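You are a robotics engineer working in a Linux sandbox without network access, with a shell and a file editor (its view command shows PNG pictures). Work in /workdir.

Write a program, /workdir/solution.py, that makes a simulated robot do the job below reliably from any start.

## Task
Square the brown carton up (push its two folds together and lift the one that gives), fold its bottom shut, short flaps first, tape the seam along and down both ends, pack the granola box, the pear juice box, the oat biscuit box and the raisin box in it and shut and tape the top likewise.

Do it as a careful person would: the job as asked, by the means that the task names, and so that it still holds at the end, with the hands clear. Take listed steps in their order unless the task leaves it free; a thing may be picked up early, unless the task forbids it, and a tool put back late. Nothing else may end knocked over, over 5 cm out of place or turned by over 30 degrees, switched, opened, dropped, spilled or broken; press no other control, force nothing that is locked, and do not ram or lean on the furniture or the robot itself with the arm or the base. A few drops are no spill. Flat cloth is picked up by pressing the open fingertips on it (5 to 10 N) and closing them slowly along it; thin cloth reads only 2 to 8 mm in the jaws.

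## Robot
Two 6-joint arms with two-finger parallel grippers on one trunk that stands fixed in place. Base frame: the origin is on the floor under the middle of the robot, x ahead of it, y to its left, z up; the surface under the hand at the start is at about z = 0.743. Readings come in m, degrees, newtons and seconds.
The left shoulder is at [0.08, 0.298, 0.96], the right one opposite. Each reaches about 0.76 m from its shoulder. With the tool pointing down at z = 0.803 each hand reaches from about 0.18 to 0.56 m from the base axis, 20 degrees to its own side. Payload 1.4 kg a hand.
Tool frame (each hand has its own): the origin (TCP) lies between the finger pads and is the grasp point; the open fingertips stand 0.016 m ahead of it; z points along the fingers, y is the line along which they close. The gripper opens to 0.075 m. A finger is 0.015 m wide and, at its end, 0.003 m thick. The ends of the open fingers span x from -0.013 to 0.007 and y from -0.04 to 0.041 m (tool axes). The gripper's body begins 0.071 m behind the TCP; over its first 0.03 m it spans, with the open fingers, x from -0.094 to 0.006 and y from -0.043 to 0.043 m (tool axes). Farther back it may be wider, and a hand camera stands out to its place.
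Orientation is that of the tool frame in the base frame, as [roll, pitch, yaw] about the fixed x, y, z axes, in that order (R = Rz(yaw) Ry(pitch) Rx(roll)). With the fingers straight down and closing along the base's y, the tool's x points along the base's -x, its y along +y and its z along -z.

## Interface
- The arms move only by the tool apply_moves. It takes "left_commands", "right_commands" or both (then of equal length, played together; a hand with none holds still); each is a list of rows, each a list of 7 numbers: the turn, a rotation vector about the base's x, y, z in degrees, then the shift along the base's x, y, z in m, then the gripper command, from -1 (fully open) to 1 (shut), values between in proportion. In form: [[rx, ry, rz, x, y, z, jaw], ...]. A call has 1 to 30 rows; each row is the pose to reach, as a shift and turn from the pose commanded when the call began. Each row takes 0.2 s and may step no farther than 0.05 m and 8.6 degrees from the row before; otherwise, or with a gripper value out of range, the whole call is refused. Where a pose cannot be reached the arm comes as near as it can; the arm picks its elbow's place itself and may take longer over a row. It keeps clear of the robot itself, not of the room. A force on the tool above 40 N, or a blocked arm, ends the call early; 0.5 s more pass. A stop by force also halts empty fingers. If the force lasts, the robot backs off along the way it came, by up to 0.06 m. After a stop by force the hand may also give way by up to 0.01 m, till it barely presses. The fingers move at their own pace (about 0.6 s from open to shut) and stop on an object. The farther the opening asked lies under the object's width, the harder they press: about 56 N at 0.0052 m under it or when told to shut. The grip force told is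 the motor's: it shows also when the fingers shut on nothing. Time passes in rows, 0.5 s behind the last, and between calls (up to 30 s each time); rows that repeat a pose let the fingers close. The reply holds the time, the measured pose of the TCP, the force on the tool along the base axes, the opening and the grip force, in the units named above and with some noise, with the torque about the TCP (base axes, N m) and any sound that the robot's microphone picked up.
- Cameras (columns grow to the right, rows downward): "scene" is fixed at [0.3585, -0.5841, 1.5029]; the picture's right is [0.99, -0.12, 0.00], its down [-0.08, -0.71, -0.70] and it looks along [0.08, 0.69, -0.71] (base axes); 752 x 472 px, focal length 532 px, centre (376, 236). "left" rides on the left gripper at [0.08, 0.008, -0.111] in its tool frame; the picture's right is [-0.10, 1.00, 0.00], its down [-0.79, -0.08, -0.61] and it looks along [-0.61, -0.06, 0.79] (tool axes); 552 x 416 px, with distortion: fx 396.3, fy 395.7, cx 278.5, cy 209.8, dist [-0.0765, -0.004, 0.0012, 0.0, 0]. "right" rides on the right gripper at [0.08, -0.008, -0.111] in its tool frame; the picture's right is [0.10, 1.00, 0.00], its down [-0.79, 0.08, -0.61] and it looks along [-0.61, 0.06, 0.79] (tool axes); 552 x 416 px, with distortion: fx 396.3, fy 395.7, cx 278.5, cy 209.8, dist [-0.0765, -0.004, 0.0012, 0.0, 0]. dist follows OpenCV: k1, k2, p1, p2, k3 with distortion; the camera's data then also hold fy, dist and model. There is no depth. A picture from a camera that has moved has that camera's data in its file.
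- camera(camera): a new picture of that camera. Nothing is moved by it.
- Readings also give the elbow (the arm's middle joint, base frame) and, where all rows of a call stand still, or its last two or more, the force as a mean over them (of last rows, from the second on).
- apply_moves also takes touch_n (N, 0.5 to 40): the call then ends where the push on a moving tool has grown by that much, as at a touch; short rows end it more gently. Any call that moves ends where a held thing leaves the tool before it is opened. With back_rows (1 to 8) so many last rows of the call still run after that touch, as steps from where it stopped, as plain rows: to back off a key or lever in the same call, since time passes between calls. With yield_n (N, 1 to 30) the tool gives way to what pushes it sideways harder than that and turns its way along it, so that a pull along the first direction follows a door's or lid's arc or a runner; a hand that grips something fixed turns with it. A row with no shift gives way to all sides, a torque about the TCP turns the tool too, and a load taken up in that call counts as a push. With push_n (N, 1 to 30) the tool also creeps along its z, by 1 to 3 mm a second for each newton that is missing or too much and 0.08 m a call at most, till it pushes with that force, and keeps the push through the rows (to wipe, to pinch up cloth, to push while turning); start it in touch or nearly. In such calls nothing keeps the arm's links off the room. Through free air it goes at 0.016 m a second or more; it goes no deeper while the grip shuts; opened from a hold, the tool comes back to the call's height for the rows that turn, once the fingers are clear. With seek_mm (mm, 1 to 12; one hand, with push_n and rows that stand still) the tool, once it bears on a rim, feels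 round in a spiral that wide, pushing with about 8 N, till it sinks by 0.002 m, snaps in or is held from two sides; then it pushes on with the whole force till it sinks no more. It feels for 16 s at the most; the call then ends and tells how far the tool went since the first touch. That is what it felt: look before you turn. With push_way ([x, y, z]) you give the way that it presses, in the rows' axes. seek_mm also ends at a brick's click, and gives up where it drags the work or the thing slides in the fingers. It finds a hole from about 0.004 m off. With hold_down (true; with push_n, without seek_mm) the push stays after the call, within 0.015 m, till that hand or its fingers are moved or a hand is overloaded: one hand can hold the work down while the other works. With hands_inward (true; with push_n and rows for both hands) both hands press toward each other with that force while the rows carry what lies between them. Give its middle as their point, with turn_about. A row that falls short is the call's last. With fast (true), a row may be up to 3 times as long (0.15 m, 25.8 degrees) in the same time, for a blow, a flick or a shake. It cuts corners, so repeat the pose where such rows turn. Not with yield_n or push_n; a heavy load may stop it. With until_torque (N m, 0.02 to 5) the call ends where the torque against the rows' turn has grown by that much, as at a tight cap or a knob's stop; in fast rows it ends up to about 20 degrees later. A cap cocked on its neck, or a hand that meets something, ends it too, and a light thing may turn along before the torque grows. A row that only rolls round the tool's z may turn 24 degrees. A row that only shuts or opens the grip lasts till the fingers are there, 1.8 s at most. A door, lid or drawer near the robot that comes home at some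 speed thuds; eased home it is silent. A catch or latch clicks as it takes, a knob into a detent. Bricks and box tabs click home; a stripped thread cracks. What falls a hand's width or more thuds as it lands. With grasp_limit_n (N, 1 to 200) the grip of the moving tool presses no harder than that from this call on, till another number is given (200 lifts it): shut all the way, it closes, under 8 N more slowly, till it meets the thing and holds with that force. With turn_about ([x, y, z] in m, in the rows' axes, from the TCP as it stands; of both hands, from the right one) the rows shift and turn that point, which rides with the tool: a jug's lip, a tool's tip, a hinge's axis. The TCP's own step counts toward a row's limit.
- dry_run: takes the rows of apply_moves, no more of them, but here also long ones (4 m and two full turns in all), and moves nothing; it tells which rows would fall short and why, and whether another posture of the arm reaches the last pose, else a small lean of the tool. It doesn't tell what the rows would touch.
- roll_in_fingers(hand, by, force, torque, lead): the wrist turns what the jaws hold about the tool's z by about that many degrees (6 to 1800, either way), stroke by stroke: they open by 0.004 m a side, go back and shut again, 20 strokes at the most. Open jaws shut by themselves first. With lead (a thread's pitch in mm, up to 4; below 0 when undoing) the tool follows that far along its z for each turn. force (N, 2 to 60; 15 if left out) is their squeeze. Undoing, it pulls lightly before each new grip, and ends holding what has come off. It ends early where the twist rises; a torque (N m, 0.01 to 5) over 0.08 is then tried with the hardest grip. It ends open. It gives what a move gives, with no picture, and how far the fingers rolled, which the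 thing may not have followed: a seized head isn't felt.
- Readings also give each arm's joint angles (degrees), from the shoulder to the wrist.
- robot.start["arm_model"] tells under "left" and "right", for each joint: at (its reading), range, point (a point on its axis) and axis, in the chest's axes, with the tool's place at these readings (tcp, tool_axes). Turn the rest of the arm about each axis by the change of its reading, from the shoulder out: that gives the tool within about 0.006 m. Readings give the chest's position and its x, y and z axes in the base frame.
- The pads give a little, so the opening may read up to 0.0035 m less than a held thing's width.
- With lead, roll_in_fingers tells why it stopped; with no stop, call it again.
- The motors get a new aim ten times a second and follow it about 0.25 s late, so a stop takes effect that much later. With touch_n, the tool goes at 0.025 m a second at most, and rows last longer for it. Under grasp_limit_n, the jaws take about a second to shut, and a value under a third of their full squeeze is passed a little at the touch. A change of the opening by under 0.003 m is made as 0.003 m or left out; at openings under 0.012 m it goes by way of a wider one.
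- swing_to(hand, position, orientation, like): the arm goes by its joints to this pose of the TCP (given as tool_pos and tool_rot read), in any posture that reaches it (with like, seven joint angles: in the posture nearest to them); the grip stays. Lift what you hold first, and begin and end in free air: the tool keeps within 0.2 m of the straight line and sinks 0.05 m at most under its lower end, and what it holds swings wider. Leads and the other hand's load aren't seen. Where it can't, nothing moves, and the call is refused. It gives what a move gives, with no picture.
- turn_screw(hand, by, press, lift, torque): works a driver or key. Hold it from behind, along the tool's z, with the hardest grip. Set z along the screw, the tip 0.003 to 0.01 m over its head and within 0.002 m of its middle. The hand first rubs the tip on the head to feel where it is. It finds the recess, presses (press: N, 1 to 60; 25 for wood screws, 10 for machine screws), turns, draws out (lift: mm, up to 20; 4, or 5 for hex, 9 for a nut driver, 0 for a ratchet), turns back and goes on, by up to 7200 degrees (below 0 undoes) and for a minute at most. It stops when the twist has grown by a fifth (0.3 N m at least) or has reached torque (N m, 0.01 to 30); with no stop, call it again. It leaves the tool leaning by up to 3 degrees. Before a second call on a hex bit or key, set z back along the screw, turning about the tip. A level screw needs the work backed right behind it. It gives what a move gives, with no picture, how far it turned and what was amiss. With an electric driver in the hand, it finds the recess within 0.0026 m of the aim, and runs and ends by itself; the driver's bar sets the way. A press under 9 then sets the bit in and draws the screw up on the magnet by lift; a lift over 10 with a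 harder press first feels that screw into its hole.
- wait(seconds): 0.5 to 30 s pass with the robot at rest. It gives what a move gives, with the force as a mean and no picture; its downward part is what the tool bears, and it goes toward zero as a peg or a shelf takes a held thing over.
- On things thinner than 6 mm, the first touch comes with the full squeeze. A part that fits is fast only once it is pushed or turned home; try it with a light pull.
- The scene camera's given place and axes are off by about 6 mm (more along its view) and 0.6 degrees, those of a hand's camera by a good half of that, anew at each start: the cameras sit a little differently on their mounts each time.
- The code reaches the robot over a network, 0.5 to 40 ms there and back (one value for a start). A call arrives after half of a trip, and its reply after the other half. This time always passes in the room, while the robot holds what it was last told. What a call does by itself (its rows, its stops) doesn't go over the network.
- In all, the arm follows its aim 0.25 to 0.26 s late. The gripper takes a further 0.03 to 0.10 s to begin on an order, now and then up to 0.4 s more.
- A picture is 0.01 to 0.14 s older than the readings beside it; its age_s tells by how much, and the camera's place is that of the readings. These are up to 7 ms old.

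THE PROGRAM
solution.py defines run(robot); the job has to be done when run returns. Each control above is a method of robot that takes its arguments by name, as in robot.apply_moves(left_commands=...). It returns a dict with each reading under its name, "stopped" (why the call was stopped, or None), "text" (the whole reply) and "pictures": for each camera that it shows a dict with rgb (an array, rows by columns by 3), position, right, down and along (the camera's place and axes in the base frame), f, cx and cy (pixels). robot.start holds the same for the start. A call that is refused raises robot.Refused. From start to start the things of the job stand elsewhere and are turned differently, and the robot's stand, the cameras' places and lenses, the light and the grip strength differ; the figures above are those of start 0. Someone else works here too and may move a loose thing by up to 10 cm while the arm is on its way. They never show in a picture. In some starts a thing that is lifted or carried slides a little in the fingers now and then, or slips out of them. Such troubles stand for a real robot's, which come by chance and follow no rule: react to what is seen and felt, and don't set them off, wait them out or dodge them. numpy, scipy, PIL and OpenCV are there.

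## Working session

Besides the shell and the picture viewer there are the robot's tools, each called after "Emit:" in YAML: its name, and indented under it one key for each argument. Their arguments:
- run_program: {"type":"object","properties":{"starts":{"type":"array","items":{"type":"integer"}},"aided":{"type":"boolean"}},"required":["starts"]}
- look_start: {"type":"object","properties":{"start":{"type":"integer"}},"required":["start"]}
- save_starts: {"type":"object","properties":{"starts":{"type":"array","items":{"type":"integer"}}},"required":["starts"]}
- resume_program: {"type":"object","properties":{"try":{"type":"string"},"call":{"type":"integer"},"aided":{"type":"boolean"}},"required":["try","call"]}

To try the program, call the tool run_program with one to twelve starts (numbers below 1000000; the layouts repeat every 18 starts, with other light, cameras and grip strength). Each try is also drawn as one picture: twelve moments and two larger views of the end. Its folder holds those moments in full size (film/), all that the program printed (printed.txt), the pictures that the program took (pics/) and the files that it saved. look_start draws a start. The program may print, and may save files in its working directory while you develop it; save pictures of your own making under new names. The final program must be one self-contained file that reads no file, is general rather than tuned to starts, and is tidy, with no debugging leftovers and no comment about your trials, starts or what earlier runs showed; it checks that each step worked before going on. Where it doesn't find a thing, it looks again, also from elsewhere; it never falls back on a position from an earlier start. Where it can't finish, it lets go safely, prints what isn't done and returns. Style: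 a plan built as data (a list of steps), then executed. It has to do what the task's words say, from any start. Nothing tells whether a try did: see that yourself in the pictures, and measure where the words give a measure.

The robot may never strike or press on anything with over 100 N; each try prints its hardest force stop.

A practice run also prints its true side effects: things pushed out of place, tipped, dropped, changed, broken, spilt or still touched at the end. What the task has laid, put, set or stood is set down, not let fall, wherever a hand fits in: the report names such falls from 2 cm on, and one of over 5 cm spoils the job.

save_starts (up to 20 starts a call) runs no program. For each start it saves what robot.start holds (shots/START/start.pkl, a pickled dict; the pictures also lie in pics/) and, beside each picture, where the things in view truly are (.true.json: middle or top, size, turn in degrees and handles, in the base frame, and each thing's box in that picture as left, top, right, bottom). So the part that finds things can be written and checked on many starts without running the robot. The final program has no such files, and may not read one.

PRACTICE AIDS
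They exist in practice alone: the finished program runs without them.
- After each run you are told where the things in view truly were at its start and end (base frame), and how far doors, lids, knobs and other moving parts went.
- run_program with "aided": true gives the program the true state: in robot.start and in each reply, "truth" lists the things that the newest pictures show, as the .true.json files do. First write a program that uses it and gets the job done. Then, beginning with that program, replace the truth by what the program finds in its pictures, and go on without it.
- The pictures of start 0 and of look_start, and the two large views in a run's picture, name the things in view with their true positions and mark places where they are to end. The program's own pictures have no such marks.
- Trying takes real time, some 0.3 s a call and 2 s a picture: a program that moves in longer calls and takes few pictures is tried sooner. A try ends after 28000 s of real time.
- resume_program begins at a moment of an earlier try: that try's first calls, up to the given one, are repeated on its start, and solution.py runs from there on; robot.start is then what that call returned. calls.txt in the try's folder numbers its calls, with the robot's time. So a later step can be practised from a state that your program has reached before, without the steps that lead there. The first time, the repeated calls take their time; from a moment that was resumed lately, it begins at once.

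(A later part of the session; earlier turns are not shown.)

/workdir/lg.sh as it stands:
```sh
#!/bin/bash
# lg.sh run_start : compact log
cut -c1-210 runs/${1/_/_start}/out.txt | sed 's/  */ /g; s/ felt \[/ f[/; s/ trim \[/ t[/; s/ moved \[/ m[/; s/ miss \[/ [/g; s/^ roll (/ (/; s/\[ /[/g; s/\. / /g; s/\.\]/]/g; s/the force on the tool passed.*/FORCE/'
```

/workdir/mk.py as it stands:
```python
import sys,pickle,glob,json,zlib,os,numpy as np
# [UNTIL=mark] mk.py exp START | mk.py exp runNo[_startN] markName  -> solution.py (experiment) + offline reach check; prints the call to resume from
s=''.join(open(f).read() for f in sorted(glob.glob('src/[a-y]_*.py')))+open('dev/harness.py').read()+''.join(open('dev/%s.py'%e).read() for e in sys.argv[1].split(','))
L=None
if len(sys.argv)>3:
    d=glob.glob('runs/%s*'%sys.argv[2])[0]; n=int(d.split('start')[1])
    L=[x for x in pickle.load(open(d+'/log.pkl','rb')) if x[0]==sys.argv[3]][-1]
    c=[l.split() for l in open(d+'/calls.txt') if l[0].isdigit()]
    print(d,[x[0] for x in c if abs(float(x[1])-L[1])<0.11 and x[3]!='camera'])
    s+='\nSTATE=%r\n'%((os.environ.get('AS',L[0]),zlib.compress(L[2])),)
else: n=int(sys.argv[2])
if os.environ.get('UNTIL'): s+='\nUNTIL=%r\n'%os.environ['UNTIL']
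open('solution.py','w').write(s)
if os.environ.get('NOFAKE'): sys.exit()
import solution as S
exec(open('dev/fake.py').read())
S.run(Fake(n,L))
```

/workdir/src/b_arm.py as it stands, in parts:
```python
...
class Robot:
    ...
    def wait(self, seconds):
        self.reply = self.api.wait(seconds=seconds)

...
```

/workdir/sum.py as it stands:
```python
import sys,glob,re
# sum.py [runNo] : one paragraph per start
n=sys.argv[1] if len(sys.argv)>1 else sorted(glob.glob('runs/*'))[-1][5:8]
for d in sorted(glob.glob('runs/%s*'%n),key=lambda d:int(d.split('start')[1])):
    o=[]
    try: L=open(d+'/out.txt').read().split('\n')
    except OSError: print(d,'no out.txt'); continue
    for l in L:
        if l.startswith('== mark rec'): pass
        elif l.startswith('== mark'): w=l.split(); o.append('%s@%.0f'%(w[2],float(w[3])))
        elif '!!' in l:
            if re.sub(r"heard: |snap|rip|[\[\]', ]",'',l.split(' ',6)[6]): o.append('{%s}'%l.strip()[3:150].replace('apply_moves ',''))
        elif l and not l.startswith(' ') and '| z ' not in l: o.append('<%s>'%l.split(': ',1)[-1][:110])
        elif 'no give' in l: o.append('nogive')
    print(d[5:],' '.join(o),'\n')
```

Emit:
run_program:
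  starts: [25,15,7,11,21,23]
  aided: true

```text
start 25: the program ran to its end; ended at 1285 s after 841 calls; force stops 0; side effects: none; picture: runs/101_start25/film.png
truly, at the start (base frame, m): brown carton middle [0.374, -0.223, 0.741], turned -72.0 degrees; granola box middle [0.455, 0.072, 0.757], turned 160.0 degrees; brown carton inside top [0.332, -0.237, 0.828], turned -72.0 degrees; pear juice box middle [0.431, 0.187, 0.757], turned 52.0 degrees; oat biscuit box middle [0.611, 0.049, 0.754], turned 30.0 degrees; raisin box middle [0.744, 0.069, 0.751], turned 168.0 degrees; brown carton left bottom flap middle [0.278, -0.218, 0.748], turned to 0.0 degrees (shut 90.0, open 0.0); brown carton left wall middle [0.363, -0.189, 0.748], turned to 2.0 degrees (shut 90.0, open 0.0); brown carton front bottom flap middle [0.285, -0.252, 0.741], turned to 0.0 degrees (shut 90.0, open 0.0); brown carton left top flap middle [0.448, -0.161, 0.748], turned to 0.0 degrees (shut 90.0, open 0.0); brown carton front top flap middle [0.463, -0.193, 0.741], turned to 0.0 degrees (shut 90.0, open 0.0); brown carton back bottom flap middle [0.339, -0.413, 0.751], turned to 0.0 degrees (shut 90.0, open 0.0); brown carton back wall middle [0.428, -0.384, 0.751], turned to 178.0 degrees (shut 90.0, open 0.0); brown carton back top flap middle [0.517, -0.354, 0.751], turned to 0.0 degrees (shut 90.0, open 0.0)
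truly, at the end (base frame, m): brown carton middle [0.494, -0.092, 0.792], turned -47.0 degrees; brown carton back wall middle [0.368, -0.211, 0.792], turned to 90.2 degrees (shut 90.0, open 0.0); brown carton back top flap middle [0.399, -0.182, 0.842], turned to 90.2 degrees (shut 90.0, open 0.0); red tape gun middle [0.429, -0.602, 0.768], turned 10.0 degrees
truly, parts that move: brown carton left bottom flap turns from 90 (shut) to 0 (open) degrees: 0 at the start, -0.1 to 109.6 on the way, 89.7 at the end; brown carton left wall turns from 90 (shut) to 0 (open) degrees: 2 at the start, 2 to 135 on the way, 89.8 at the end; brown carton front bottom flap turns from 90 (shut) to 0 (open) degrees: 0 at the start, 0 to 90.3 on the way, 90 at the end; brown carton left top flap turns from 90 (shut) to 0 (open) degrees: 0 at the start, 0 to 106.2 on the way, 90 at the end; brown carton front top flap turns from 90 (shut) to 0 (open) degrees: 0 at the start, -7.6 to 90.3 on the way, 90.2 at the end; brown carton back bottom flap turns from 90 (shut) to 0 (open) degrees: 0 at the start, -9.2 to 90.3 on the way, 90 at the end; brown carton back wall turns from 90 (shut) to 0 (open) degrees: 178 at the start, 45 to 178 on the way, 90.2 at the end; brown carton back top flap turns from 90 (shut) to 0 (open) degrees: 0 at the start, -0.2 to 90.3 on the way, 90.2 at the end

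start 15: the program ran to its end; ended at 1347 s after 927 calls; force stops 0; side effects: bp juice broken; picture: runs/101_start15/film.png
truly, at the start (base frame, m): brown carton middle [0.414, -0.29, 0.748], turned -107.0 degrees; granola box middle [0.372, 0.104, 0.764], turned -128.0 degrees; brown carton inside top [0.372, -0.277, 0.835], turned -107.0 degrees; pear juice box middle [0.508, 0.049, 0.764], turned -3.0 degrees; oat biscuit box middle [0.449, -0.043, 0.761], turned 84.0 degrees; raisin box middle [0.619, 0.014, 0.758], turned -147.0 degrees; brown carton left bottom flap middle [0.339, -0.23, 0.755], turned to 0.0 degrees (shut 90.0, open 0.0); brown carton front bottom flap middle [0.325, -0.262, 0.748], turned to 0.0 degrees (shut 90.0, open 0.0); brown carton left wall middle [0.425, -0.256, 0.755], turned to 2.0 degrees (shut 90.0, open 0.0); brown carton back bottom flap middle [0.275, -0.425, 0.758], turned to 0.0 degrees (shut 90.0, open 0.0); brown carton left top flap middle [0.511, -0.283, 0.755], turned to 0.0 degrees (shut 90.0, open 0.0); brown carton back wall middle [0.364, -0.452, 0.758], turned to 178.0 degrees (shut 90.0, open 0.0); brown carton front top flap middle [0.504, -0.318, 0.748], turned to 0.0 degrees (shut 90.0, open 0.0); brown carton back top flap middle [0.454, -0.48, 0.758], turned to 0.0 degrees (shut 90.0, open 0.0)
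truly, at the end (base frame, m): brown carton middle [0.482, -0.096, 0.798], turned -44.0 degrees; brown carton back wall middle [0.362, -0.22, 0.798], turned to 90.2 degrees (shut 90.0, open 0.0); brown carton back top flap middle [0.392, -0.189, 0.849], turned to 90.2 degrees (shut 90.0, open 0.0); red tape gun middle [0.334, -0.689, 0.775], turned -7.0 degrees; brown carton right top flap middle [0.478, -0.213, 0.845], turned to 90.0 degrees (shut 90.0, open 0.0)
truly, parts that move: brown carton left bottom flap turns from 90 (shut) to 0 (open) degrees: 0 at the start, 0 to 106.3 on the way, 89.7 at the end; brown carton front bottom flap turns from 90 (shut) to 0 (open) degrees: 0 at the start, -1.6 to 90.3 on the way, 90 at the end; brown carton left wall turns from 90 (shut) to 0 (open) degrees: 2 at the start, 2 to 135 on the way, 89.8 at the end; brown carton back bottom flap turns from 90 (shut) to 0 (open) degrees: 0 at the start, -8.1 to 90.3 on the way, 90 at the end; brown carton left top flap turns from 90 (shut) to 0 (open) degrees: 0 at the start, -1.6 to 106 on the way, 90 at the end; brown carton back wall turns from 90 (shut) to 0 (open) degrees: 178 at the start, 45 to 178 on the way, 90.2 at the end; brown carton front top flap turns from 90 (shut) to 0 (open) degrees: 0 at the start, -8.9 to 90.3 on the way, 90.3 at the end; brown carton back top flap turns from 90 (shut) to 0 (open) degrees: 0 at the start, -0.7 to 90.3 on the way, 90.2 at the end

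start 7: the program ran to its end; ended at 802 s after 360 calls; force stops 0; side effects: none; picture: runs/101_start7/film.png
truly, at the start (base frame, m): brown carton middle [0.422, 0.107, 0.733], turned -27.0 degrees; granola box middle [0.271, 0.372, 0.749], turned -155.0 degrees; brown carton inside top [0.402, 0.067, 0.82], turned -27.0 degrees; pear juice box middle [0.173, 0.437, 0.749], turned 97.0 degrees; oat biscuit box middle [0.397, 0.466, 0.746], turned 75.0 degrees; raisin box middle [0.477, 0.576, 0.743], turned -147.0 degrees; brown carton left bottom flap middle [0.35, 0.043, 0.74], turned to 0.0 degrees (shut 90.0, open 0.0); brown carton front bottom flap middle [0.38, 0.023, 0.733], turned to 0.0 degrees (shut 90.0, open 0.0); brown carton left wall middle [0.391, 0.123, 0.74], turned to 2.0 degrees (shut 90.0, open 0.0); brown carton left top flap middle [0.431, 0.203, 0.74], turned to 0.0 degrees (shut 90.0, open 0.0); brown carton front top flap middle [0.464, 0.191, 0.733], turned to 0.0 degrees (shut 90.0, open 0.0); brown carton back bottom flap middle [0.532, -0.053, 0.743], turned to 0.0 degrees (shut 90.0, open 0.0); brown carton back wall middle [0.574, 0.031, 0.743], turned to 178.0 degrees (shut 90.0, open 0.0); brown carton back top flap middle [0.616, 0.115, 0.743], turned to 0.0 degrees (shut 90.0, open 0.0)
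truly, at the end (base frame, m): brown carton middle [0.381, -0.077, 0.868], turned -26.0 degrees; granola box middle [0.271, 0.372, 0.749], turned -155.0 degrees; pear juice box middle [0.173, 0.437, 0.749], turned 97.0 degrees; oat biscuit box middle [0.397, 0.466, 0.746], turned 75.0 degrees; raisin box middle [0.477, 0.576, 0.743], turned -147.0 degrees; brown carton front bottom flap middle [0.396, -0.047, 0.945], turned to 52.4 degrees (shut 90.0, open 0.0); brown carton left bottom flap middle [0.349, 0.035, 0.916], turned to 87.8 degrees (shut 90.0, open 0.0); brown carton left wall middle [0.311, 0.054, 0.868], turned to 89.5 degrees (shut 90.0, open 0.0); brown carton back bottom flap middle [0.444, 0.048, 0.946], turned to 50.1 degrees (shut 90.0, open 0.0); brown carton back wall middle [0.459, 0.077, 0.868], turned to 90.5 degrees (shut 90.0, open 0.0); brown carton right bottom flap middle [0.49, -0.035, 0.916], turned to 87.6 degrees (shut 90.0, open 0.0); brown carton left top flap middle [0.311, 0.054, 0.778], turned to -0.1 degrees (shut 90.0, open 0.0); brown carton front top flap middle [0.381, -0.076, 0.774], turned to 1.9 degrees (shut 90.0, open 0.0); brown carton right wall middle [0.529, -0.054, 0.868], turned to 89.5 degrees (shut 90.0, open 0.0); brown carton back top flap middle [0.459, 0.076, 0.774], turned to 1.8 degrees (shut 90.0, open 0.0)
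truly, parts that move: brown carton left bottom flap turns from 90 (shut) to 0 (open) degrees: 0 at the start, -0.5 to 107.1 on the way, 87.8 at the end; brown carton front bottom flap turns from 90 (shut) to 0 (open) degrees: 0 at the start, -0.9 to 90.3 on the way, 52.4 at the end; brown carton left wall turns from 90 (shut) to 0 (open) degrees: 2 at the start, 2 to 135 on the way, 89.5 at the end; brown carton left top flap turns from 90 (shut) to 0 (open) degrees: 0 at the start, -0.1 to 0 on the way, -0.1 at the end; brown carton front top flap turns from 90 (shut) to 0 (open) degrees: 0 at the start, -6.1 to 6.6 on the way, 1.9 at the end; brown carton back bottom flap turns from 90 (shut) to 0 (open) degrees: 0 at the start, -8.8 to 90.3 on the way, 50.1 at the end; brown carton back wall turns from 90 (shut) to 0 (open) degrees: 178 at the start, 45 to 178 on the way, 90.5 at the end; brown carton back top flap turns from 90 (shut) to 0 (open) degrees: 0 at the start, 0 to 4.6 on the way, 1.8 at the end

start 11: the program ran to its end; ended at 2231 s after 1196 calls; force stops 8, the hardest at 51 N; side effects: none; picture: runs/101_start11/film.png
truly, at the start (base frame, m): brown carton middle [0.353, -0.126, 0.75], turned -149.0 degrees; granola box middle [0.69, 0.018, 0.767], turned 14.0 degrees; brown carton inside top [0.33, -0.088, 0.837], turned -149.0 degrees; pear juice box middle [0.363, 0.12, 0.767], turned -122.0 degrees; oat biscuit box middle [0.633, -0.071, 0.764], turned -38.0 degrees; raisin box middle [0.49, 0.172, 0.761], turned -73.0 degrees; brown carton left wall middle [0.383, -0.108, 0.757], turned to 2.0 degrees (shut 90.0, open 0.0); brown carton front bottom flap middle [0.304, -0.046, 0.75], turned to 0.0 degrees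 (shut 90.0, open 0.0); brown carton left bottom flap middle [0.336, -0.031, 0.757], turned to 0.0 degrees (shut 90.0, open 0.0); brown carton back wall middle [0.208, -0.215, 0.76], turned to 178.0 degrees (shut 90.0, open 0.0); brown carton front top flap middle [0.402, -0.206, 0.75], turned to 0.0 degrees (shut 90.0, open 0.0); brown carton left top flap middle [0.43, -0.185, 0.757], turned to 0.0 degrees (shut 90.0, open 0.0); brown carton back bottom flap middle [0.159, -0.135, 0.76], turned to 0.0 degrees (shut 90.0, open 0.0); brown carton back top flap middle [0.257, -0.295, 0.76], turned to 0.0 degrees (shut 90.0, open 0.0); leaflet middle [0.538, -0.353, 0.881], turned -135.0 degrees
truly, at the end (base frame, m): brown carton middle [0.45, 0.087, 0.801], turned -29.0 degrees; brown carton left top flap middle [0.339, 0.05, 0.848], turned to 90.0 degrees (shut 90.0, open 0.0); brown carton left wall middle [0.301, 0.071, 0.801], turned to 89.8 degrees (shut 90.0, open 0.0); brown carton back top flap middle [0.386, -0.027, 0.852], turned to 90.3 degrees (shut 90.0, open 0.0); brown carton front top flap middle [0.429, 0.05, 0.852], turned to 89.1 degrees (shut 90.0, open 0.0); brown carton back wall middle [0.365, -0.064, 0.801], turned to 90.2 degrees (shut 90.0, open 0.0); brown carton right top flap middle [0.476, -0.027, 0.848], turned to 90.0 degrees (shut 90.0, open 0.0); brown carton right wall middle [0.513, -0.049, 0.801], turned to 89.8 degrees (shut 90.0, open 0.0); leaflet middle [0.539, -0.354, 0.881], turned -136.0 degrees
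truly, parts that move: brown carton left wall turns from 90 (shut) to 0 (open) degrees: 2 at the start, 2 to 135 on the way, 89.8 at the end; brown carton front bottom flap turns from 90 (shut) to 0 (open) degrees: 0 at the start, -2.5 to 90.3 on the way, 90 at the end; brown carton left bottom flap turns from 90 (shut) to 0 (open) degrees: 0 at the start, -0.1 to 106 on the way, 89.7 at the end; brown carton back wall turns from 90 (shut) to 0 (open) degrees: 178 at the start, 45 to 178 on the way, 90.2 at the end; brown carton front top flap turns from 90 (shut) to 0 (open) degrees: 0 at the start, -8.2 to 90.3 on the way, 89.1 at the end; brown carton left top flap turns from 90 (shut) to 0 (open) degrees: 0 at the start, -0.7 to 106.6 on the way, 90 at the end; brown carton back bottom flap turns from 90 (shut) to 0 (open) degrees: 0 at the start, -9.1 to 90.3 on the way, 90 at the end; brown carton back top flap turns from 90 (shut) to 0 (open) degrees: 0 at the start, -1.5 to 90.3 on the way, 90.3 at the end

start 21: the program ran to its end; ended at 1274 s after 825 calls; force stops 0; side effects: none; picture: runs/101_start21/film.png
truly, at the start (base frame, m): brown carton middle [0.484, -0.186, 0.749], turned -100.0 degrees; granola box middle [0.429, 0.091, 0.766], turned 172.0 degrees; brown carton inside top [0.44, -0.178, 0.836], turned -100.0 degrees; pear juice box middle [0.491, 0.217, 0.766], turned -103.0 degrees; oat biscuit box middle [0.663, 0.006, 0.763], turned 170.0 degrees; raisin box middle [0.556, 0.002, 0.76], turned -91.0 degrees; brown carton front bottom flap middle [0.391, -0.169, 0.749], turned to 0.0 degrees (shut 90.0, open 0.0); brown carton left bottom flap middle [0.401, -0.136, 0.756], turned to 0.0 degrees (shut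 90.0, open 0.0); brown carton back bottom flap middle [0.362, -0.337, 0.759], turned to 0.0 degrees (shut 90.0, open 0.0); brown carton right bottom flap middle [0.36, -0.372, 0.752], turned to -0.0 degrees (shut 90.0, open 0.0); brown carton left wall middle [0.49, -0.151, 0.756], turned to 2.0 degrees (shut 90.0, open 0.0); brown carton back wall middle [0.455, -0.353, 0.759], turned to 178.0 degrees (shut 90.0, open 0.0); brown carton right wall middle [0.449, -0.388, 0.752], turned to 2.0 degrees (shut 90.0, open 0.0); brown carton left top flap middle [0.578, -0.166, 0.756], turned to 0.0 degrees (shut 90.0, open 0.0); brown carton front top flap middle [0.576, -0.202, 0.749], turned to 0.0 degrees (shut 90.0, open 0.0); brown carton back top flap middle [0.547, -0.369, 0.759], turned to 0.0 degrees (shut 90.0, open 0.0)
truly, at the end (base frame, m): brown carton middle [0.478, -0.087, 0.8], turned -41.0 degrees; brown carton back wall middle [0.365, -0.219, 0.8], turned to 90.3 degrees (shut 90.0, open 0.0); brown carton back top flap middle [0.393, -0.186, 0.85], turned to 90.2 degrees (shut 90.0, open 0.0); red tape gun middle [0.426, -0.627, 0.777], turned 1.0 degrees
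truly, parts that move: brown carton front bottom flap turns from 90 (shut) to 0 (open) degrees: 0 at the start, -0.9 to 90.3 on the way, 90 at the end; brown carton left bottom flap turns from 90 (shut) to 0 (open) degrees: 0 at the start, -0.2 to 106.3 on the way, 89.7 at the end; brown carton back bottom flap turns from 90 (shut) to 0 (open) degrees: 0 at the start, -8.7 to 90.3 on the way, 90 at the end; brown carton right bottom flap turns from 90 (shut) to 0 (open) degrees: -0 at the start, -0 to 106.6 on the way, 89.7 at the end; brown carton left wall turns from 90 (shut) to 0 (open) degrees: 2 at the start, 2 to 135 on the way, 89.7 at the end; brown carton back wall turns from 90 (shut) to 0 (open) degrees: 178 at the start, 45 to 178 on the way, 90.3 at the end; brown carton right wall turns from 90 (shut) to 0 (open) degrees: 2 at the start, 2 to 135 on the way, 89.7 at the end; brown carton left top flap turns from 90 (shut) to 0 (open) degrees: 0 at the start, -0.3 to 106.3 on the way, 89.9 at the end

start 23: the program ran to its end; ended at 1758 s after 1230 calls; force stops 0; side effects: none; picture: runs/101_start23/film.png
truly, at the start (base frame, m): brown carton middle [0.464, -0.256, 0.74], turned -101.0 degrees; granola box middle [0.457, -0.068, 0.756], turned -99.0 degrees; brown carton inside top [0.42, -0.248, 0.827], turned -101.0 degrees; pear juice box middle [0.517, 0.076, 0.756], turned 100.0 degrees; oat biscuit box middle [0.692, -0.052, 0.753], turned -109.0 degrees; raisin box middle [0.614, 0.085, 0.75], turned 103.0 degrees; brown carton front bottom flap middle [0.372, -0.239, 0.74], turned to 0.0 degrees (shut 90.0, open 0.0); brown carton left bottom flap middle [0.382, -0.205, 0.747], turned to 0.0 degrees (shut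 90.0, open 0.0); brown carton back bottom flap middle [0.341, -0.406, 0.75], turned to 0.0 degrees (shut 90.0, open 0.0); brown carton left wall middle [0.47, -0.222, 0.747], turned to 2.0 degrees (shut 90.0, open 0.0); brown carton back wall middle [0.433, -0.423, 0.75], turned to 178.0 degrees (shut 90.0, open 0.0); brown carton left top flap middle [0.559, -0.238, 0.747], turned to 0.0 degrees (shut 90.0, open 0.0); brown carton front top flap middle [0.556, -0.273, 0.74], turned to 0.0 degrees (shut 90.0, open 0.0); brown carton back top flap middle [0.525, -0.44, 0.75], turned to 0.0 degrees (shut 90.0, open 0.0)
truly, at the end (base frame, m): brown carton middle [0.471, -0.083, 0.79], turned -46.0 degrees; brown carton back wall middle [0.346, -0.203, 0.79], turned to 90.3 degrees (shut 90.0, open 0.0); brown carton back top flap middle [0.377, -0.173, 0.841], turned to 90.2 degrees (shut 90.0, open 0.0)
truly, parts that move: brown carton front bottom flap turns from 90 (shut) to 0 (open) degrees: 0 at the start, -0.7 to 90.3 on the way, 90 at the end; brown carton left bottom flap turns from 90 (shut) to 0 (open) degrees: 0 at the start, -1.5 to 106.9 on the way, 89.7 at the end; brown carton back bottom flap turns from 90 (shut) to 0 (open) degrees: 0 at the start, -8.4 to 90.3 on the way, 90 at the end; brown carton left wall turns from 90 (shut) to 0 (open) degrees: 2 at the start, 2 to 135 on the way, 89.7 at the end; brown carton back wall turns from 90 (shut) to 0 (open) degrees: 178 at the start, 45 to 178 on the way, 90.3 at the end; brown carton left top flap turns from 90 (shut) to 0 (open) degrees: 0 at the start, 0 to 107.2 on the way, 89.9 at the end; brown carton front top flap turns from 90 (shut) to 0 (open) degrees: 0 at the start, -8 to 90.3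 on the way, 90.1 at the end; brown carton back top flap turns from 90 (shut) to 0 (open) degrees: 0 at the start, -2 to 90.3 on the way, 90.2 at the end
```

```bash
cd /workdir && python3 sum.py 101 | cut -c1-2600
```

```text
101_start7 <not found: tape gun> fail1@20 <not found: tape gun> fail2@58 survey@94 square@222 {241.8 ["left hand out of reach, approached as far as the arm can: row 1 (row 1: the arm can't take that pose from this posture; short b} stand@250 shorts@355 longs@502 <there is no way to slide the carton> fail3@502 <there is no way to slide the carton> fail4@540 <there is no way to slide the carton> fail5@577 <there is no way to slide the carton> fail6@615 <there is no way to slide the carton> fail7@652 <there is no way to slide the carton> fail8@690 <there is no way to slide the carton> fail9@727 <there is no way to slide the carton> fail10@764 <GAVE UP (Failed) at tape> end@802 

101_start11 survey@23 {174.1 ['stopped in row 5 (left hand): the held thing left the tool; the commanded pose is now the measured one']} <the arms have stopped: stopped in row 5 (left hand): the held thing left the tool; the commanded pose is now t> fail1@176 {343.7 ["right hand out of reach, approached as far as the arm can: row 12 (row 12: the arm would meet the robot's body; short by 0.009 } {394.0 ['stopped in row 13 (right hand): the force on the tool passed its limit at 51 N (the readings are from after the stop); the comm} <the arms have stopped: stopped in row 13 (right hand): the force on the tool passed its limit at 51 N (the rea> fail2@396 square@508 stand@535 shorts@633 longs@760 {854.3 ["right hand out of reach, approached as far as the arm can: row 5 (row 5: the arm would meet the robot's body; short by 0.006 m } {855.8 ["right hand out of reach, approached as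 far as the arm can: row 1 (row 1: the arm would meet the robot's body; short by 0.012 m } tape@892 flip@1007 pack1@1075 pack2@1121 pack3@1164 pack4@1226 shorts2@1319 longs2@1455 {1539.4 ["right hand out of reach, approached as far as the arm can: row 11 (row 11: the arm would meet the robot's body; short by 0.009} {1540.9 ["right hand out of reach, approached as far as the arm can: row 1 (row 1: the arm would meet the robot's body; short by 0.022 m} {1542.4 ["right hand out of reach, approached as far as the arm can: row 1 (row 1: the arm would meet the robot's body; short by 0.023 m} {1543.8 ["right hand out of reach, approached as far as the arm can: row 1 (row 1: the arm would meet the robot's body; short by 0.027 m} {1545.3 ["right hand out of reach, approached as far as the arm can: row 1 (row 1: the arm would meet the robot's body; short by 0.03 m } {1546.8 ["right hand out of reach, approached as far as the arm can: row 1 (row 1: the arm would meet the robot's body; short by 0.036 m} <the arms have stopped: a pose is out of reach> fail3@1548 {1690.5 ['stopped in row 10 (left hand): the force on the tool passed its limit at 42 N (the readings are from after the stop); the comm} <the arms have stopped: stopped in row 10 (left hand): the force on the tool passed its limit at 42 N (the read> fail4@1692 {1770.7 ['stopped in row 10 (left hand): the force on the tool passed its limit at 41 N (the readings are from after the stop); the comm} <the arms have stopped: stopped in row 10 (left hand): the force on the tool passed its limit at 41 N (the read> fail5@1772 {1858.2 ['stopped in row 10 (left hand): the force on the tool passed its limit at 42 N (the readings are from after the sto

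101_start15 survey@20 {146.5 ['stopped in row 6 (left hand): the held thing left the tool; the commanded pose is now the measured one']} <the arms have stopped: stopped in row 6 (left hand): the held thing left the tool; the commanded pose is now t> fail1@148 square@308 stand@332 shorts@428 longs@535 tape@658 flip@748 pack1@821 pack2@864 pack3@948 pack4@1020 shorts2@1117 longs2@1221 tape2@1342 home@1342 clear@1347 end@1347 

101_start21 survey@24 square@195 stand@220 shorts@315 longs@422 tape@570 flip@668 pack1@742 pack2@788 pack3@833 pack4@902 shorts2@1020 longs2@1126 tape2@1244 home@1271 clear@1274 end@1274 

101_start23 survey@21 square@248 stand@273 shorts@393 longs@499 {630.3 ['heard: thud', 'stopped in row 7 (right hand): the held thing left the tool; the commanded pose is now the measured one']} <the arms have stopped: stopped in row 7 (right hand): the held thing left the tool; the commanded pose is now > fail1@632 tape@920 flip@986 pack1@1058 pack2@1101 pack3@1171 pack4@1271 shorts2@1386 longs2@1495 <the roller has left its line> fail2@1551 tape2@1728 home@1755 clear@1758 end@1758 

101_start25 survey@21 <the raisin box has been moved> fail1@69 square@244 stand@270 shorts@367 longs@471 tape@617 flip@688 pack1@756 pack2@803 <the granola box has been moved> fail2@812 pack3@868 pack4@935 shorts2@1036 longs2@1141 tape2@1256 home@1282 clear@1285 end@1285 
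```

```bash
cd /workdir; ./lg.sh 101_15 | grep -n -i -E "pear|juice|==|drag|put_down|pick_up|!!|packed" | cut -c1-230 | head -80; cat src/j_handle.py
```

```text
1:== mark survey 20.2 cpu 13
2:gran 3,0,-0 | pear 4,2,1 | oat 3,0,1 | rais 4,2,-0 | tape 8,-2,1 | z -4 [-0.3 0.6 0.3 -1 -2.7 -0.1] [-0 0.3 0.2 -1.8 -0.6 -1.6]
5: > drag raisin box (0.62 0.02 33) -> (0.60 0.13 33) left z [0.45 -0.23 -0.87] nx -0.00
18: > pick_up raisin box (0.60 0.13 32) off 0.000 dip 60
23: > put_down (0.40 0.25 -8)
24: > pick_up granola box (0.37 0.10 52) off 0.000 dip 80
29: > put_down (0.52 0.21 -11)
30: > pick_up pear juice box (0.51 0.05 -2) off -0.015 dip 80
31: locate pear juice box 13 0.96 32
32: spot True pear 2,1,1 | z -4
33: locate pear juice box 13 0.91 38
34: spot True pear 3,1,1 | z -4
35: !! 146.5 apply_moves ['stopped in row 6 (left hand): the held thing left the tool; the commanded pose is now the measured one']
37:== mark fail1 147.9 cpu 27
38: locate pear juice box 19 0.89 101
39: spot True pear 4,-0,1 | z -4
41:== mark rec1 182.8 cpu 30
43: > pick_up pear juice box (0.50 0.05 -2) off 0.000 dip 70
44: locate pear juice box 13 0.89 32
45: spot True pear 3,-1,1 | z -4
46: locate pear juice box 13 0.94 29
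47: spot True pear 3,-0,1 | z -4
48: > put_down (0.38 0.17 -22)
49: > pick_up oat biscuit box (0.45 -0.04 265) off -0.015 dip 60
54: > put_down (0.65 0.19 -11)
63:== mark square 307.6 cpu 38
67:== mark stand 331.9 cpu 38
87:== mark shorts 428.0 cpu 44
124:== mark longs 534.6 cpu 50
126: > pick_up tape gun (0.33 -0.68 357) off -0.060 dip 80
150: > put_down (0.33 -0.67 357)
151: !! 636.3 apply_moves ['heard: snap']
154:== mark tape 657.8 cpu 55
162: > pick_up pear juice box (0.38 0.17 -22) off 0.015 dip 70
163: locate pear juice box 7 0.9 30
164: spot True pear 2,1,1 | z -4
165: locate pear juice box 13 0.95 22
166: spot True pear 4,0,1 | z -4
167: > put_down (0.40 0.17 -21)
170:== mark flip 748.1 cpu 59
177: > pick_up granola box (0.52 0.21 -11) off 0.015 dip 55
186: packed: gran [26 -57 -23] yaw -2 tilt 0 |
188:== mark pack1 820.6 cpu 64
190: > pick_up oat biscuit box (0.65 0.19 -11) off 0.015 dip 55
199: packed: gran [28 -58 -23] yaw -3 tilt 0 | oat [-48 -56 -26] yaw 1 tilt 0 |
201:== mark pack2 863.9 cpu 66
203: > drag raisin box (0.40 0.25 -8) -> (0.48 0.22 -8) left z [0.17 -0.03 -0.98] nx -0.17
220: > pick_up raisin box (0.46 0.23 -9) off 0.015 dip 65
229: packed: gran [42 -52 -23] yaw -4 tilt 0 | oat [-36 -49 -26] yaw 0 tilt 0 | rais [34 50 -29] yaw -1 tilt 0 |
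231:== mark pack3 947.9 cpu 69
233: > drag pear juice box (0.40 0.17 -21) -> (0.44 0.18 -21) left z [0.47 -0.18 -0.87] nx -0.17
234: locate pear juice box 13 0.93 30
235: spot True pear 2,2,1 | z -4
236: locate pear juice box 7 0.9 31
237: spot True pear -0,-2,1 | z -3
238: locate pear juice box 7 0.82 39
239: spot True pear 1,-1,1 | z -3
240: locate pear juice box 7 0.84 37
241: spot True pear 1,-1,1 | z -3
242: locate pear juice box 7 0.83 24
243: spot True pear 3,-1,1 | z -3
244: > pick_up pear juice box (0.44 0.17 -23) off 0.000 dip 65
245: locate pear juice box 13 0.76 24
246: spot True pear 3,1,1 | z -3
247: locate pear juice box 13 0.91 21
248: spot True pear 3,-1,0 | z -3
251: pear juice box [0 0 0.028] [0 155 0] -12 [-2.605 -2.021 -0.911]
253: packed: gran [37 -54 -23] yaw -2 tilt 0 | oat [-40 -55 -26] yaw 2 tilt 0 | rais [26 48 -29] yaw 1 tilt 0 | pear [-42 59 -24] yaw -1 tilt 0 |
255:== mark pack4 1019.6 cpu 72
276:== mark shorts2 1116.8 cpu 78
311:== mark longs2 1221.2 cpu 82
313: > pick_up tape gun (0.33 -0.67 357) off -0.060 dip 80
321: !! 1271.0 apply_moves ['heard: snap, rip']
335: !! 1305.8 apply_moves ['heard: snap, rip']
337: !! 1307.4 apply_moves ['heard: snap, rip']
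340: > put_down (0.33 -0.68 357)
341: !! 1322.6 apply_moves ['heard: snap']
344:== mark tape2 1341.9 cpu 85
345:== mark home 1341.9 cpu 85
346:== mark clear 1347.4 cpu 85


# ---------------------------------------------------------------- picking things up and putting them down

@dataclass
class Grasp:
    """The tool's pose in the frame of the thing that it holds."""
    p: np.ndarray
    R: np.ndarray

    def __getitem__(self, index):
        return Grasp(self.p[index], self.R[index])

    def on(self, place, yaw):
        return Aim(place + turned(Rz(yaw), self.p), Rz(yaw) @ self.R, point=ZERO)

    def in_tool(self, point):
        return (point - self.p) @ self.R


def jaws_for(name):
    """How wide the jaws read on a thing, how far they open for it and how hard they may press."""
    if name == GUN:
        return HANDLE_SIZE[1], 0.06, 200
    return SIZE[name][1] - 0.003, FULL_OPENING, 12


def load_of(name, grasp):
    """A held thing's weight, its centre of mass and the balls that cover it, in the tool frame."""
    if name == GUN:
        balls = [(ROLL, 0.06, 0.015), (ROLLER + vec(-0.016, 0.01, 0), 0.034, 0.04),
                 (HANDLE - 0.04 * EX, 0.025, 0.02), (HANDLE + 0.01 * EX, 0.025, 0.02)]
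        weight, middle = 3.5, vec(0.02, 0, ROLL[2])
    else:
        length, width, height = SIZE[name]
        balls = [(vec(x * (length - height), y * (width - height), height) / 2, height / 2 + 0.002, 0.025)
                 for x in (-1, 0, 1) for y in (-1, 1)]
        weight, middle = 0.8, height / 2 * UP
    return weight, grasp.in_tool(middle), [(*grasp.in_tool(centre), radius, leeway) for centre, radius, leeway in balls]


def lifted(aim):
    return aim.shifted(0.055 * UP - 0.01 * aim.R[..., 2])


def ease_of(bench, hand, thing, grasp):
    """The room to spare for taking a thing with a grasp, or for putting it down."""
    aim, obstacles = grasp.on(thing.place, thing.yaw), bench.obstacles(thing.name)
    return bench.robot.comfort(hand, [(aim, obstacles), (lifted(aim), obstacles)], jaws_for(thing.name)[1])


def hover_over(bench, hand, aim):
    """A pose near a grasp from which the hand's camera looks down on what is to be grasped."""
    rise, back, lean = combinations((0.07, 0.1, 0.13, 0.17, 0.21), np.arange(12) * 0.03, range(-30, 51, 10))
    aims = Aim(aim.p + rise[:, None] * UP + back[:, None] * unit(aim.R[:, 0] * LEVEL), aim.R @ Ry(lean), point=ZERO)
    sight = unit(aim.p - aims.p - aims.R @ CAMERA)
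    poor = norm(sight - aims.R @ vec(-0.5, 0, 0.866)) + np.maximum(sight[:, 2] + 0.75, 0)
    spare = bench.robot.comfort(hand, [(aims, bench.obstacles())], FULL_OPENING)
    merit = np.minimum(spare, ENOUGH) + 10 * np.minimum(spare, 0.008)
    return aims[np.argmax(merit - 0.03 * poor - 0.05 * np.abs(rise - 0.1) - 0.02 * back)]


def look_at(bench, hand, name, aim=None):
    """Find a thing from close by; where it is not in sight, search for it."""
    place = bench.things[name].place
    aim = aim or Aim(place + 0.03 * UP, slant(heading(place - ARM_BASE[hand]), 60))
    poses = {OTHER[hand]: bench.resting(OTHER[hand]), hand: hover_over(bench, hand, aim)}
    bench.robot.travel(bench.obstacles(), jaws_for(name)[1], **poses)
    if not bench.spot(name, [bench.view(hand), bench.view('scene')]):
        if not bench.search(name):
            raise Failed(f'the {name} is not found')
        bench.robot.travel(bench.obstacles(), jaws_for(name)[1], **poses)


def still_there(bench, thing):
    """Make sure that a thing which a hand is about to touch was last seen where the plan has it."""
    seen = bench.things[thing.name]
    if norm(seen.place - thing.place) > 0.024 or abs(seen.yaw - thing.yaw) > 10:
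        raise Failed(f'the {thing.name} has been moved')
    return seen


def sits_in_jaws(bench, hand, name):
    return abs(bench.robot.opening(hand) - jaws_for(name)[0]) < 0.005


def let_go(bench, name, opening=None):
    hand, _ = bench.held.pop(name)
    bench.robot.arms[hand].carry()
    bench.robot.grip(**{hand: opening or jaws_for(name)[1]})


def pick_up(bench, hand, name, grasp):
    """Look at a thing closely, take it with a grasp and lift it off the table."""
    robot, thing = bench.robot, bench.things[name]
    _, opening, squeeze = jaws_for(name)
    look_at(bench, hand, name, grasp.on(thing.place, thing.yaw))
    thing = still_there(bench, thing)
    aim = grasp.on(thing.place, thing.yaw)
    robot.travel(bench.obstacles(name), **{hand: lifted(aim)})
    robot.settle(hand)
    bench.spot(name, [bench.view(hand), bench.view('scene')])
    still_there(bench, thing)
    robot.move(step=0.005, touch=20, **{hand: aim})
    robot.grip(squeeze, **{hand: 0.0})
    if not sits_in_jaws(bench, hand, name):
        robot.grip(**{hand: opening})
        raise Failed(f'the {name} does not sit in the jaws')
    robot.arms[hand].carry(*load_of(name, grasp))
    bench.held[name] = hand, grasp
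    robot.move(step=0.02, **{hand: lifted(aim)})


def lower(robot, hand, down):
    """Lower a held thing toward an aim until something bears it."""
    above = robot.aim(hand)
    for share in np.linspace(0, 1, above.rows_to(down, 0.013, 90) + 1)[1:]:
        robot.move(step=0.007, **{hand: above.toward(down, share)})
        if (robot.place(hand) - robot.aim(hand).p)[2] > 0.012:
            return


def put_down(bench, hand, grasp, goal):
    """Set the held thing down as `goal` and let it go."""
    robot, aim = bench.robot, grasp.on(goal.place, goal.yaw)
    robot.travel(bench.obstacles(goal.name), pace=0.7, **{hand: lifted(aim)})
    robot.settle(hand)
    robot.move(step=0.008, rest=2, **{hand: aim.shifted(-0.002 * UP)})
    bench.things[goal.name] = goal
    let_go(bench, goal.name)
    robot.move(**{hand: lifted(aim)})
```

```bash
cd /workdir && cat src/l_boxes.py src/n_pack.py
```

```text
# ---------------------------------------------------------------- moving the boxes on the table

BOX_LEAN, BOX_OFFSET = combinations((0, 10, 20, 25, 30, 35, 40, 45), (-0.015, 0, 0.015))


def box_grasps(name):
    """Grasps across a box's width, the fingers leaning toward its x."""
    return Grasp(vec(BOX_OFFSET, 0, max(SIZE[name][2] - 0.008, 0.021)), Ry(180 - BOX_LEAN))


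def both_ways(box):
    return [box, replace(box, yaw=box.yaw + 180)]


def ease_of_grasps(bench, box):
    return ease_of(bench, 'left', box, box_grasps(box.name))


def free_spots(bench, box, x, y, yaw):
    """How far a box would stay from all other things and from the table's edge at each of many poses."""
    along, across = combinations(np.linspace(-0.5, 0.5, 5), (-0.5, 0, 0.5))
    points = vec(x, y, bench.z + 0.01)[:, None] + turned(Rz(yaw)[..., None, :, :], vec(along, across, 0) * SIZE[box.name])
    others = bench.surroundings(box.name)[1:] + [bench.carton.footprint()]
    return np.minimum(distance_to(others, points), 3 * bench.from_edge(points)).min(axis=-1)


def drag_aim(bench, hand, thing, shift):
    """The merit of the best way for shut fingertips to slide a thing by a shift, and their aim; 0 where there is none."""
    dip, roll, swivel = combinations((30, 35, 40, 50, 60, 80, 100, 120), (-90, -70, 0, 70, 90), (-20, 0, 20))
    outward = unit((thing.place - ARM_BASE[hand]) * LEVEL)
    spots = SIZE[thing.name] * (UP + np.clip((dip[:, None] - 80) / 200, -0.1, 0.2) * outward @ Rz(thing.yaw))
    aims = Aim(thing.at(ROLL + 0.027 * UP if thing.name == GUN else spots), slant(heading(outward) + swivel, dip, roll), -UP)
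    obstacles = bench.obstacles(thing.name)
    stages = [(aims.shifted(by), obstacles) for by in (0.04 * UP, -0.012 * unit(shift), shift / 2, shift)]
    spare = bench.robot.comfort(hand, stages, 0.0) - slips(aims)
    merit = (spare > 0.004) * (1 + np.minimum(spare, ENOUGH) - (np.abs(dip - 80) + np.abs(swivel)) / 10000)
    return merit.max(), aims[merit.argmax()]


def drags_for(bench, box):
    """Ways to slide a box with fingertips on its top, as (goal, hand, aim); first those that leave it easiest to grasp."""
    options = []
    for length, azimuth in zip(*combinations((0.04, 0.08, 0.12, 0.16, 0.2, 0.25), range(0, 360, 20))):
        shift = length * direction(azimuth)
        x, y, _ = (box.place + np.linspace(0, 1, 8)[:, None] * shift).T
        gaps = free_spots(bench, box, x, y, box.yaw)
        if gaps.min() < min(0.01, gaps[0] - 0.002) or gaps[-1] < 0.01:
            continue
        goal = replace(box, place=box.place + shift)
        ease = min(max(ease_of_grasps(bench, way).max() for way in both_ways(goal)), ENOUGH)
        for hand in SIDE:
            merit, aim = drag_aim(bench, hand, box, shift)
            if merit:
                options.append((merit + ease - length / 100, goal, hand, aim))
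    return [option[1:] for option in sorted(options, key=lambda option: -option[0])]


def drag(bench, goal, hand, aim, press=5):
    """Slide a thing to a goal with shut fingertips that press on its top at an aim.

    The strokes are short and begin behind that place, so that fingertips which slip neither tip it over nor drop off it.
    """
    robot, name, origin = bench.robot, goal.name, bench.things[goal.name]
    look_at(bench, hand, name)
    thing = still_there(bench, origin)
    robot.travel(bench.obstacles(), 0.0, **{hand: aim.shifted(thing.place - origin.place + 0.04 * UP)})
    robot.settle(hand)
    for _ in range(2 + int(norm(goal.place - origin.place) / 0.02)):
        stroke = (goal.place - thing.place) * min(1, 0.03 / norm(goal.place - thing.place))
        start = aim.shifted(thing.place - origin.place - 0.4 * stroke)
        robot.move(step=0.015, rest=0, **{hand: start.shifted(0.018 * UP)})
        robot.move(step=0.004, rest=0, **{hand: [start.shifted(0.004 * UP), start.shifted(-0.002 * UP, -press * UP)]})
        robot.move(step=0.008, **{hand: start.shifted(stroke - 0.002 * UP, press * (unit(stroke) / 3 - UP))})
        robot.move(step=0.015, **{hand: start.shifted(stroke + 0.035 * UP)})
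        bench.things[name] = replace(thing, place=thing.place + stroke)
        bench.spot(name, [bench.view(hand), bench.view('scene')])
        astray, thing = norm(bench.things[name].place - thing.place - stroke / 2) > 0.03, bench.things[name]
        if astray or norm(goal.place - thing.place) < 0.009:
            break
    look_at(bench, hand, name)


def carry_for(bench, box, suits):
    """How the left hand can carry a box to a place that suits, as (the box, grasp, goal); None where it cannot."""
    ease = [ease_of_grasps(bench, way) for way in both_ways(box)]
    x, y, aside = combinations(np.arange(0.2, 0.72, 0.025), np.arange(-0.15, 0.7, 0.02), range(-60, 91, 30))
    reach = vec(x, y, 0) - ARM_BASE['left'] * LEVEL
    gaps = free_spots(bench, box, x, y, heading(reach) + aside)
    merit = (3 * np.minimum(gaps, 0.04) + np.minimum(y, 0.27) - np.maximum(np.abs(norm(reach) - 0.42), 0.08)
             - np.abs(aside) / 2000 - 0.1 * norm(vec(x, y, bench.z) - box.place))
    for i in [i for i in np.argsort(-merit) if gaps[i] > 0.02][:400 if np.max(ease) > 0.004 else 0]:
        goal = Thing(box.name, vec(x[i], y[i], bench.z), heading(reach[i]) + aside[i])
        spare = np.minimum(ease, ease_of_grasps(bench, goal) - 0.005)
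        if spare.max() > 0.004 and suits(goal):
            way, best = np.unravel_index(np.argmax(np.minimum(spare, ENOUGH) - np.abs(BOX_OFFSET) / 5 - BOX_LEAN / 30000), spare.shape)
            return both_ways(box)[way], box_grasps(box.name)[best], goal
    return None


def move_box(bench, name, suits):
    """Bring a box to where suits(box) holds, if possible within easy reach of the left hand; tells whether it is there."""
    for _ in range(4):
        box = bench.things[name]
        if carry := carry_for(bench, box, suits):
            bench.things[name], grasp, goal = carry
            pick_up(bench, 'left', name, grasp)
            put_down(bench, 'left', grasp, goal)
            return True
        drags = drags_for(bench, box)
        within_grasp = max(ease_of_grasps(bench, way).max() for way in both_ways(box)) > 0.004
        chosen = next(itertools.chain((way for way in drags[:6] if suits(way[0]) or carry_for(bench, way[0], suits)),
                                      (way for way in drags[6:] if suits(way[0])), () if within_grasp else drags), None)
        if chosen is None:
            return False
        drag(bench, *chosen)
        if suits(bench.things[name]):
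            return True
    return False


# ---------------------------------------------------------------- turning the carton over and packing it

def pivot_hold(bench, carton):
    """The room to spare and the hands' aims for tipping the carton on by 90 degrees.

    It hangs between two shut fingertips, off its middle so that its weight helps. Only nearly level fingers hold it.
    """
    shares = np.linspace(0, 1, 9)
    path = [replace(carton, place=carton.place + 0.02 * sin(180 * k) * UP, tip=carton.tip + 90 * k) for k in shares]
    x, z = (0.066, 0.0) if carton.tip < -90 else (0.01, 0.042)
    cone, dip, roll = combinations(range(-20, 36, 5), (0, 8), range(-90, 31, 30))
    stages, least = [{} for _ in path], min(map(bench.free_round, (path[0], path[-1])))
    for hand, side in SIDE.items():
        aims = [Aim(c.at(x, side * (LENGTH + CARD) / 2, z),
                    slant(c.yaw - side * (90 - cone), dip, -side * (roll + min(60, 120 * k))), -side * c.R[:, 1])
                for c, k in zip(path, shares)]
        tests = aims[::2] + [aim.shifted(-0.03 * aim.force) for aim in (aims[0], aims[-1])]
        spare = bench.robot.comfort(hand, [(aim, bench.surroundings()) for aim in tests], 0.0) - sum(map(slips, aims))
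        best = np.argmax(np.minimum(spare, ENOUGH) - (np.abs(cone) + dip) / 30000)
        least = min(least, spare[best])
        for stage, aim in zip(stages, aims):
            stage[hand] = aim[best]
    return least, stages


def turn_over(bench):
    """Turn the carton from its open end onto its taped bottom."""
    robot = bench.robot
    if not bench.carton.based:
        bench.carton = bench.last_seen = Carton(bench.carton.place, bench.carton.yaw, tip=-180.0, skew=0.0, based=True)
    while bench.carton.tip < 0:
        bring_carton(bench, (0.44, -0.04, 0), lambda *case: pivot_hold(*case)[0])
        start, stages = bench.carton, pivot_hold(bench, bench.carton)[1]
        robot.travel(bench.obstacles(), 0.0, **each(stages[0], lambda aim: aim.shifted(-0.03 * aim.force)))
        robot.settle(*SIDE)
        held = [each(stage, lambda aim: replace(aim, force=9 * aim.force)) for stage in stages]
        robot.follow([stages[0], held[0]], step=0.005, rest=2)
        robot.follow(held[1:-1], step=0.015, turn=6, rest=0)
        bench.carton = replace(start, tip=start.tip + 90)
        robot.follow(held[-1:], step=0.005, rest=2)
        peek(bench, 'scene')
        robot.follow([stages[-1], each(stages[-1], lambda aim: aim.shifted(-0.03 * aim.force))], step=0.012)
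        bench.look()
        if bench.carton.tip == start.tip:
            raise Failed('the carton has not turned')


SLOTS = [(1, -1), (-1, -1), (1, 1), (-1, 1)]          # the corners of the carton's floor, in the order of filling
SWINGS = (0, -12, -24)                                # how the hand may lean across the carton as it comes in


def in_slot(name, slot):
    """A box in a corner of the carton, in the carton's axes."""
    row, end = slot
    return Thing(name, vec(0.005 + 0.037 * row, end * (SIZE[name][0] / 2 + 0.011), 1.5 * CARD - HEIGHT / 2), 90 * end)


def on_table(carton, packed):
    return Thing(packed.name, carton.at(*packed.place), carton.yaw + packed.yaw)


def way_in(carton, box, grasp, swing):
    """Aims that lower a box down the middle of the carton and then bring it into its corner, tilted a little."""
    x, y, _ = box.place
    tilt, aims = 1 if x < 0 else -18, []
    for across, back, rise, lean in ((0, 0.012, HEIGHT + FLAP + 0.02, swing), (0, 0.01, 0.13, swing / 2 - 4),
                                     (0, 0.006, 0.06, -9), (x, 0.003, 0.05, tilt), (x, 0, 0.026 * abs(sin(tilt)), tilt)):
        R = carton.R @ Ry(lean) @ Rz(box.yaw)
        place = carton.at(across, y - np.sign(y) * back, box.place[2] + rise)
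        aims.append(Aim(place + turned(R, grasp.p), R @ grasp.R, point=ZERO))
    return aims


def ease_of_packing(bench, carton, box):
    """The room to spare on the way in, for each swing and each grasp."""
    inside = carton.blocks(solid=False) + [replace(on_table(carton, other).blocks()[0], touchable=True)
                                           for other in bench.packed.values()]
    return np.array([bench.robot.comfort('left', [(aim, inside) for aim in way_in(carton, box, box_grasps(box.name), swing)], 0.06)
                     for swing in SWINGS])


def room_to_pack(bench, carton):
    bench, spare = bench.imagined(), []
    for slot in SLOTS[len(bench.packed):]:
        box = in_slot(BOXES[0], slot)
        spare.append(ease_of_packing(bench, carton, box).max())
        bench.packed = {**bench.packed, slot: box}
        if spare[-1] < 0:
            break
    return 2 * min(spare)


def note_packed(bench, name):
    bench.packed[name] = in_slot(name, SLOTS[len(bench.packed)])
    del bench.things[name]


def pack_a_box(bench):
    """Pack whichever box is the easiest to take."""
    robot = bench.robot
    if not bench.loose_boxes():
        return
    bring_carton(bench, (0.41, -0.03, -40), room_to_pack)
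    carton, slot = bench.carton, SLOTS[len(bench.packed)]
    inside = {box.name: ease_of_packing(bench, carton, in_slot(box.name, slot)) for box in bench.loose_boxes()}

    def best_grasp(*boxes):
        ways = [way for box in boxes for way in both_ways(box)]
        spare = np.array([np.minimum(ease_of_grasps(bench, way), inside[way.name]) for way in ways])
        awkward = (np.abs(SWINGS)[:, None] + np.abs(BOX_LEAN - 30) - 400 * BOX_OFFSET) / 30000
        way, swing, grasp = np.unravel_index(np.argmax(spare - awkward), spare.shape)
        return (ways[way], box_grasps(ways[way].name)[grasp], SWINGS[swing]) if spare.max() > 0.003 else None

    if not (best_grasp(*bench.loose_boxes()) or any(move_box(bench, name, best_grasp) for name in inside)):
        shift_carton(bench, carton.moved(-0.15 * bench.table.R[:, 1]))
        move_box(bench, bench.loose_boxes()[0].name, lambda moved: moved.place[1] > 0.14)
        raise Failed('the carton was in the way of a box')
    box, grasp, swing = best_grasp(*bench.loose_boxes())
    bench.things[box.name] = box
    pick_up(bench, 'left', box.name, grasp)
    way = way_in(carton, in_slot(box.name, slot), grasp, swing)
    robot.travel(bench.surroundings(box.name) + carton.blocks(solid=False), pace=0.8, left=way[0])
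    robot.settle('left')
    peek(bench, 'scene', 'left')
    robot.move(step=0.015, turn=4, left=way[1:-1])
    robot.settle('left')
    lower(robot, 'left', way[-1])
    peek(bench, 'scene', 'left'); print('     ', box.name, grasp.p, to_rotvec(grasp.R), swing, (robot.place('left') - way[-1].p) @ carton.R * 1000)
    if norm(robot.place('left') - robot.aim('left').p) > 0.03:
        raise Failed(f'the {box.name} does not get down into the carton')
    let_go(bench, box.name, SIZE[box.name][1] + 0.009)
    note_packed(bench, box.name)
    robot.move(step=0.02, left=way[-2::-1])
    peek(bench, 'left'); packed_report(bench)
    bench.look()
```

```bash
cd /workdir; NOFAKE=1 python3 mk.py p 101_start15 pack3; cat > solution.py <<'EOF'
def run(robot):
    robot.wait(seconds=0.5)
EOF
awk '$2>945 && $2<1021' runs/101_start15/calls.txt | awk '{printf "%s:%s%s ", $1,$2,substr($4,1,1)}'
```

```text
runs/101_start15 ['635']
635:947.9a 636:947.9c 637:947.9c 638:948.0c 639:954.2a 640:954.2c 641:954.2c 642:959.3a 643:960.2a 644:961.1a 645:962.9a 646:964.4a 647:965.8a 648:965.8c 649:965.8c 650:966.9a 651:968.6a 652:970.0a 653:971.3a 654:971.3c 655:971.4c 656:972.4a 657:974.2a 658:975.3a 659:976.6a 660:976.7c 661:976.7c 662:980.9a 663:980.9c 664:981.0c 665:982.3a 666:982.3c 667:982.3c 668:985.0a 669:985.9a 670:985.9c 671:986.0c 672:989.9a 673:993.2a 674:994.7a 675:999.4a 676:1000.3a 677:1000.3c 678:1000.4c 679:1003.9a 680:1004.8a 681:1006.0a 682:1007.1a 683:1008.2a 684:1009.5a 685:1009.5c 686:1009.5c 687:1010.9a 688:1014.4a 689:1014.4c 690:1019.6a 691:1019.6c 692:1019.6c 693:1019.7c 
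```

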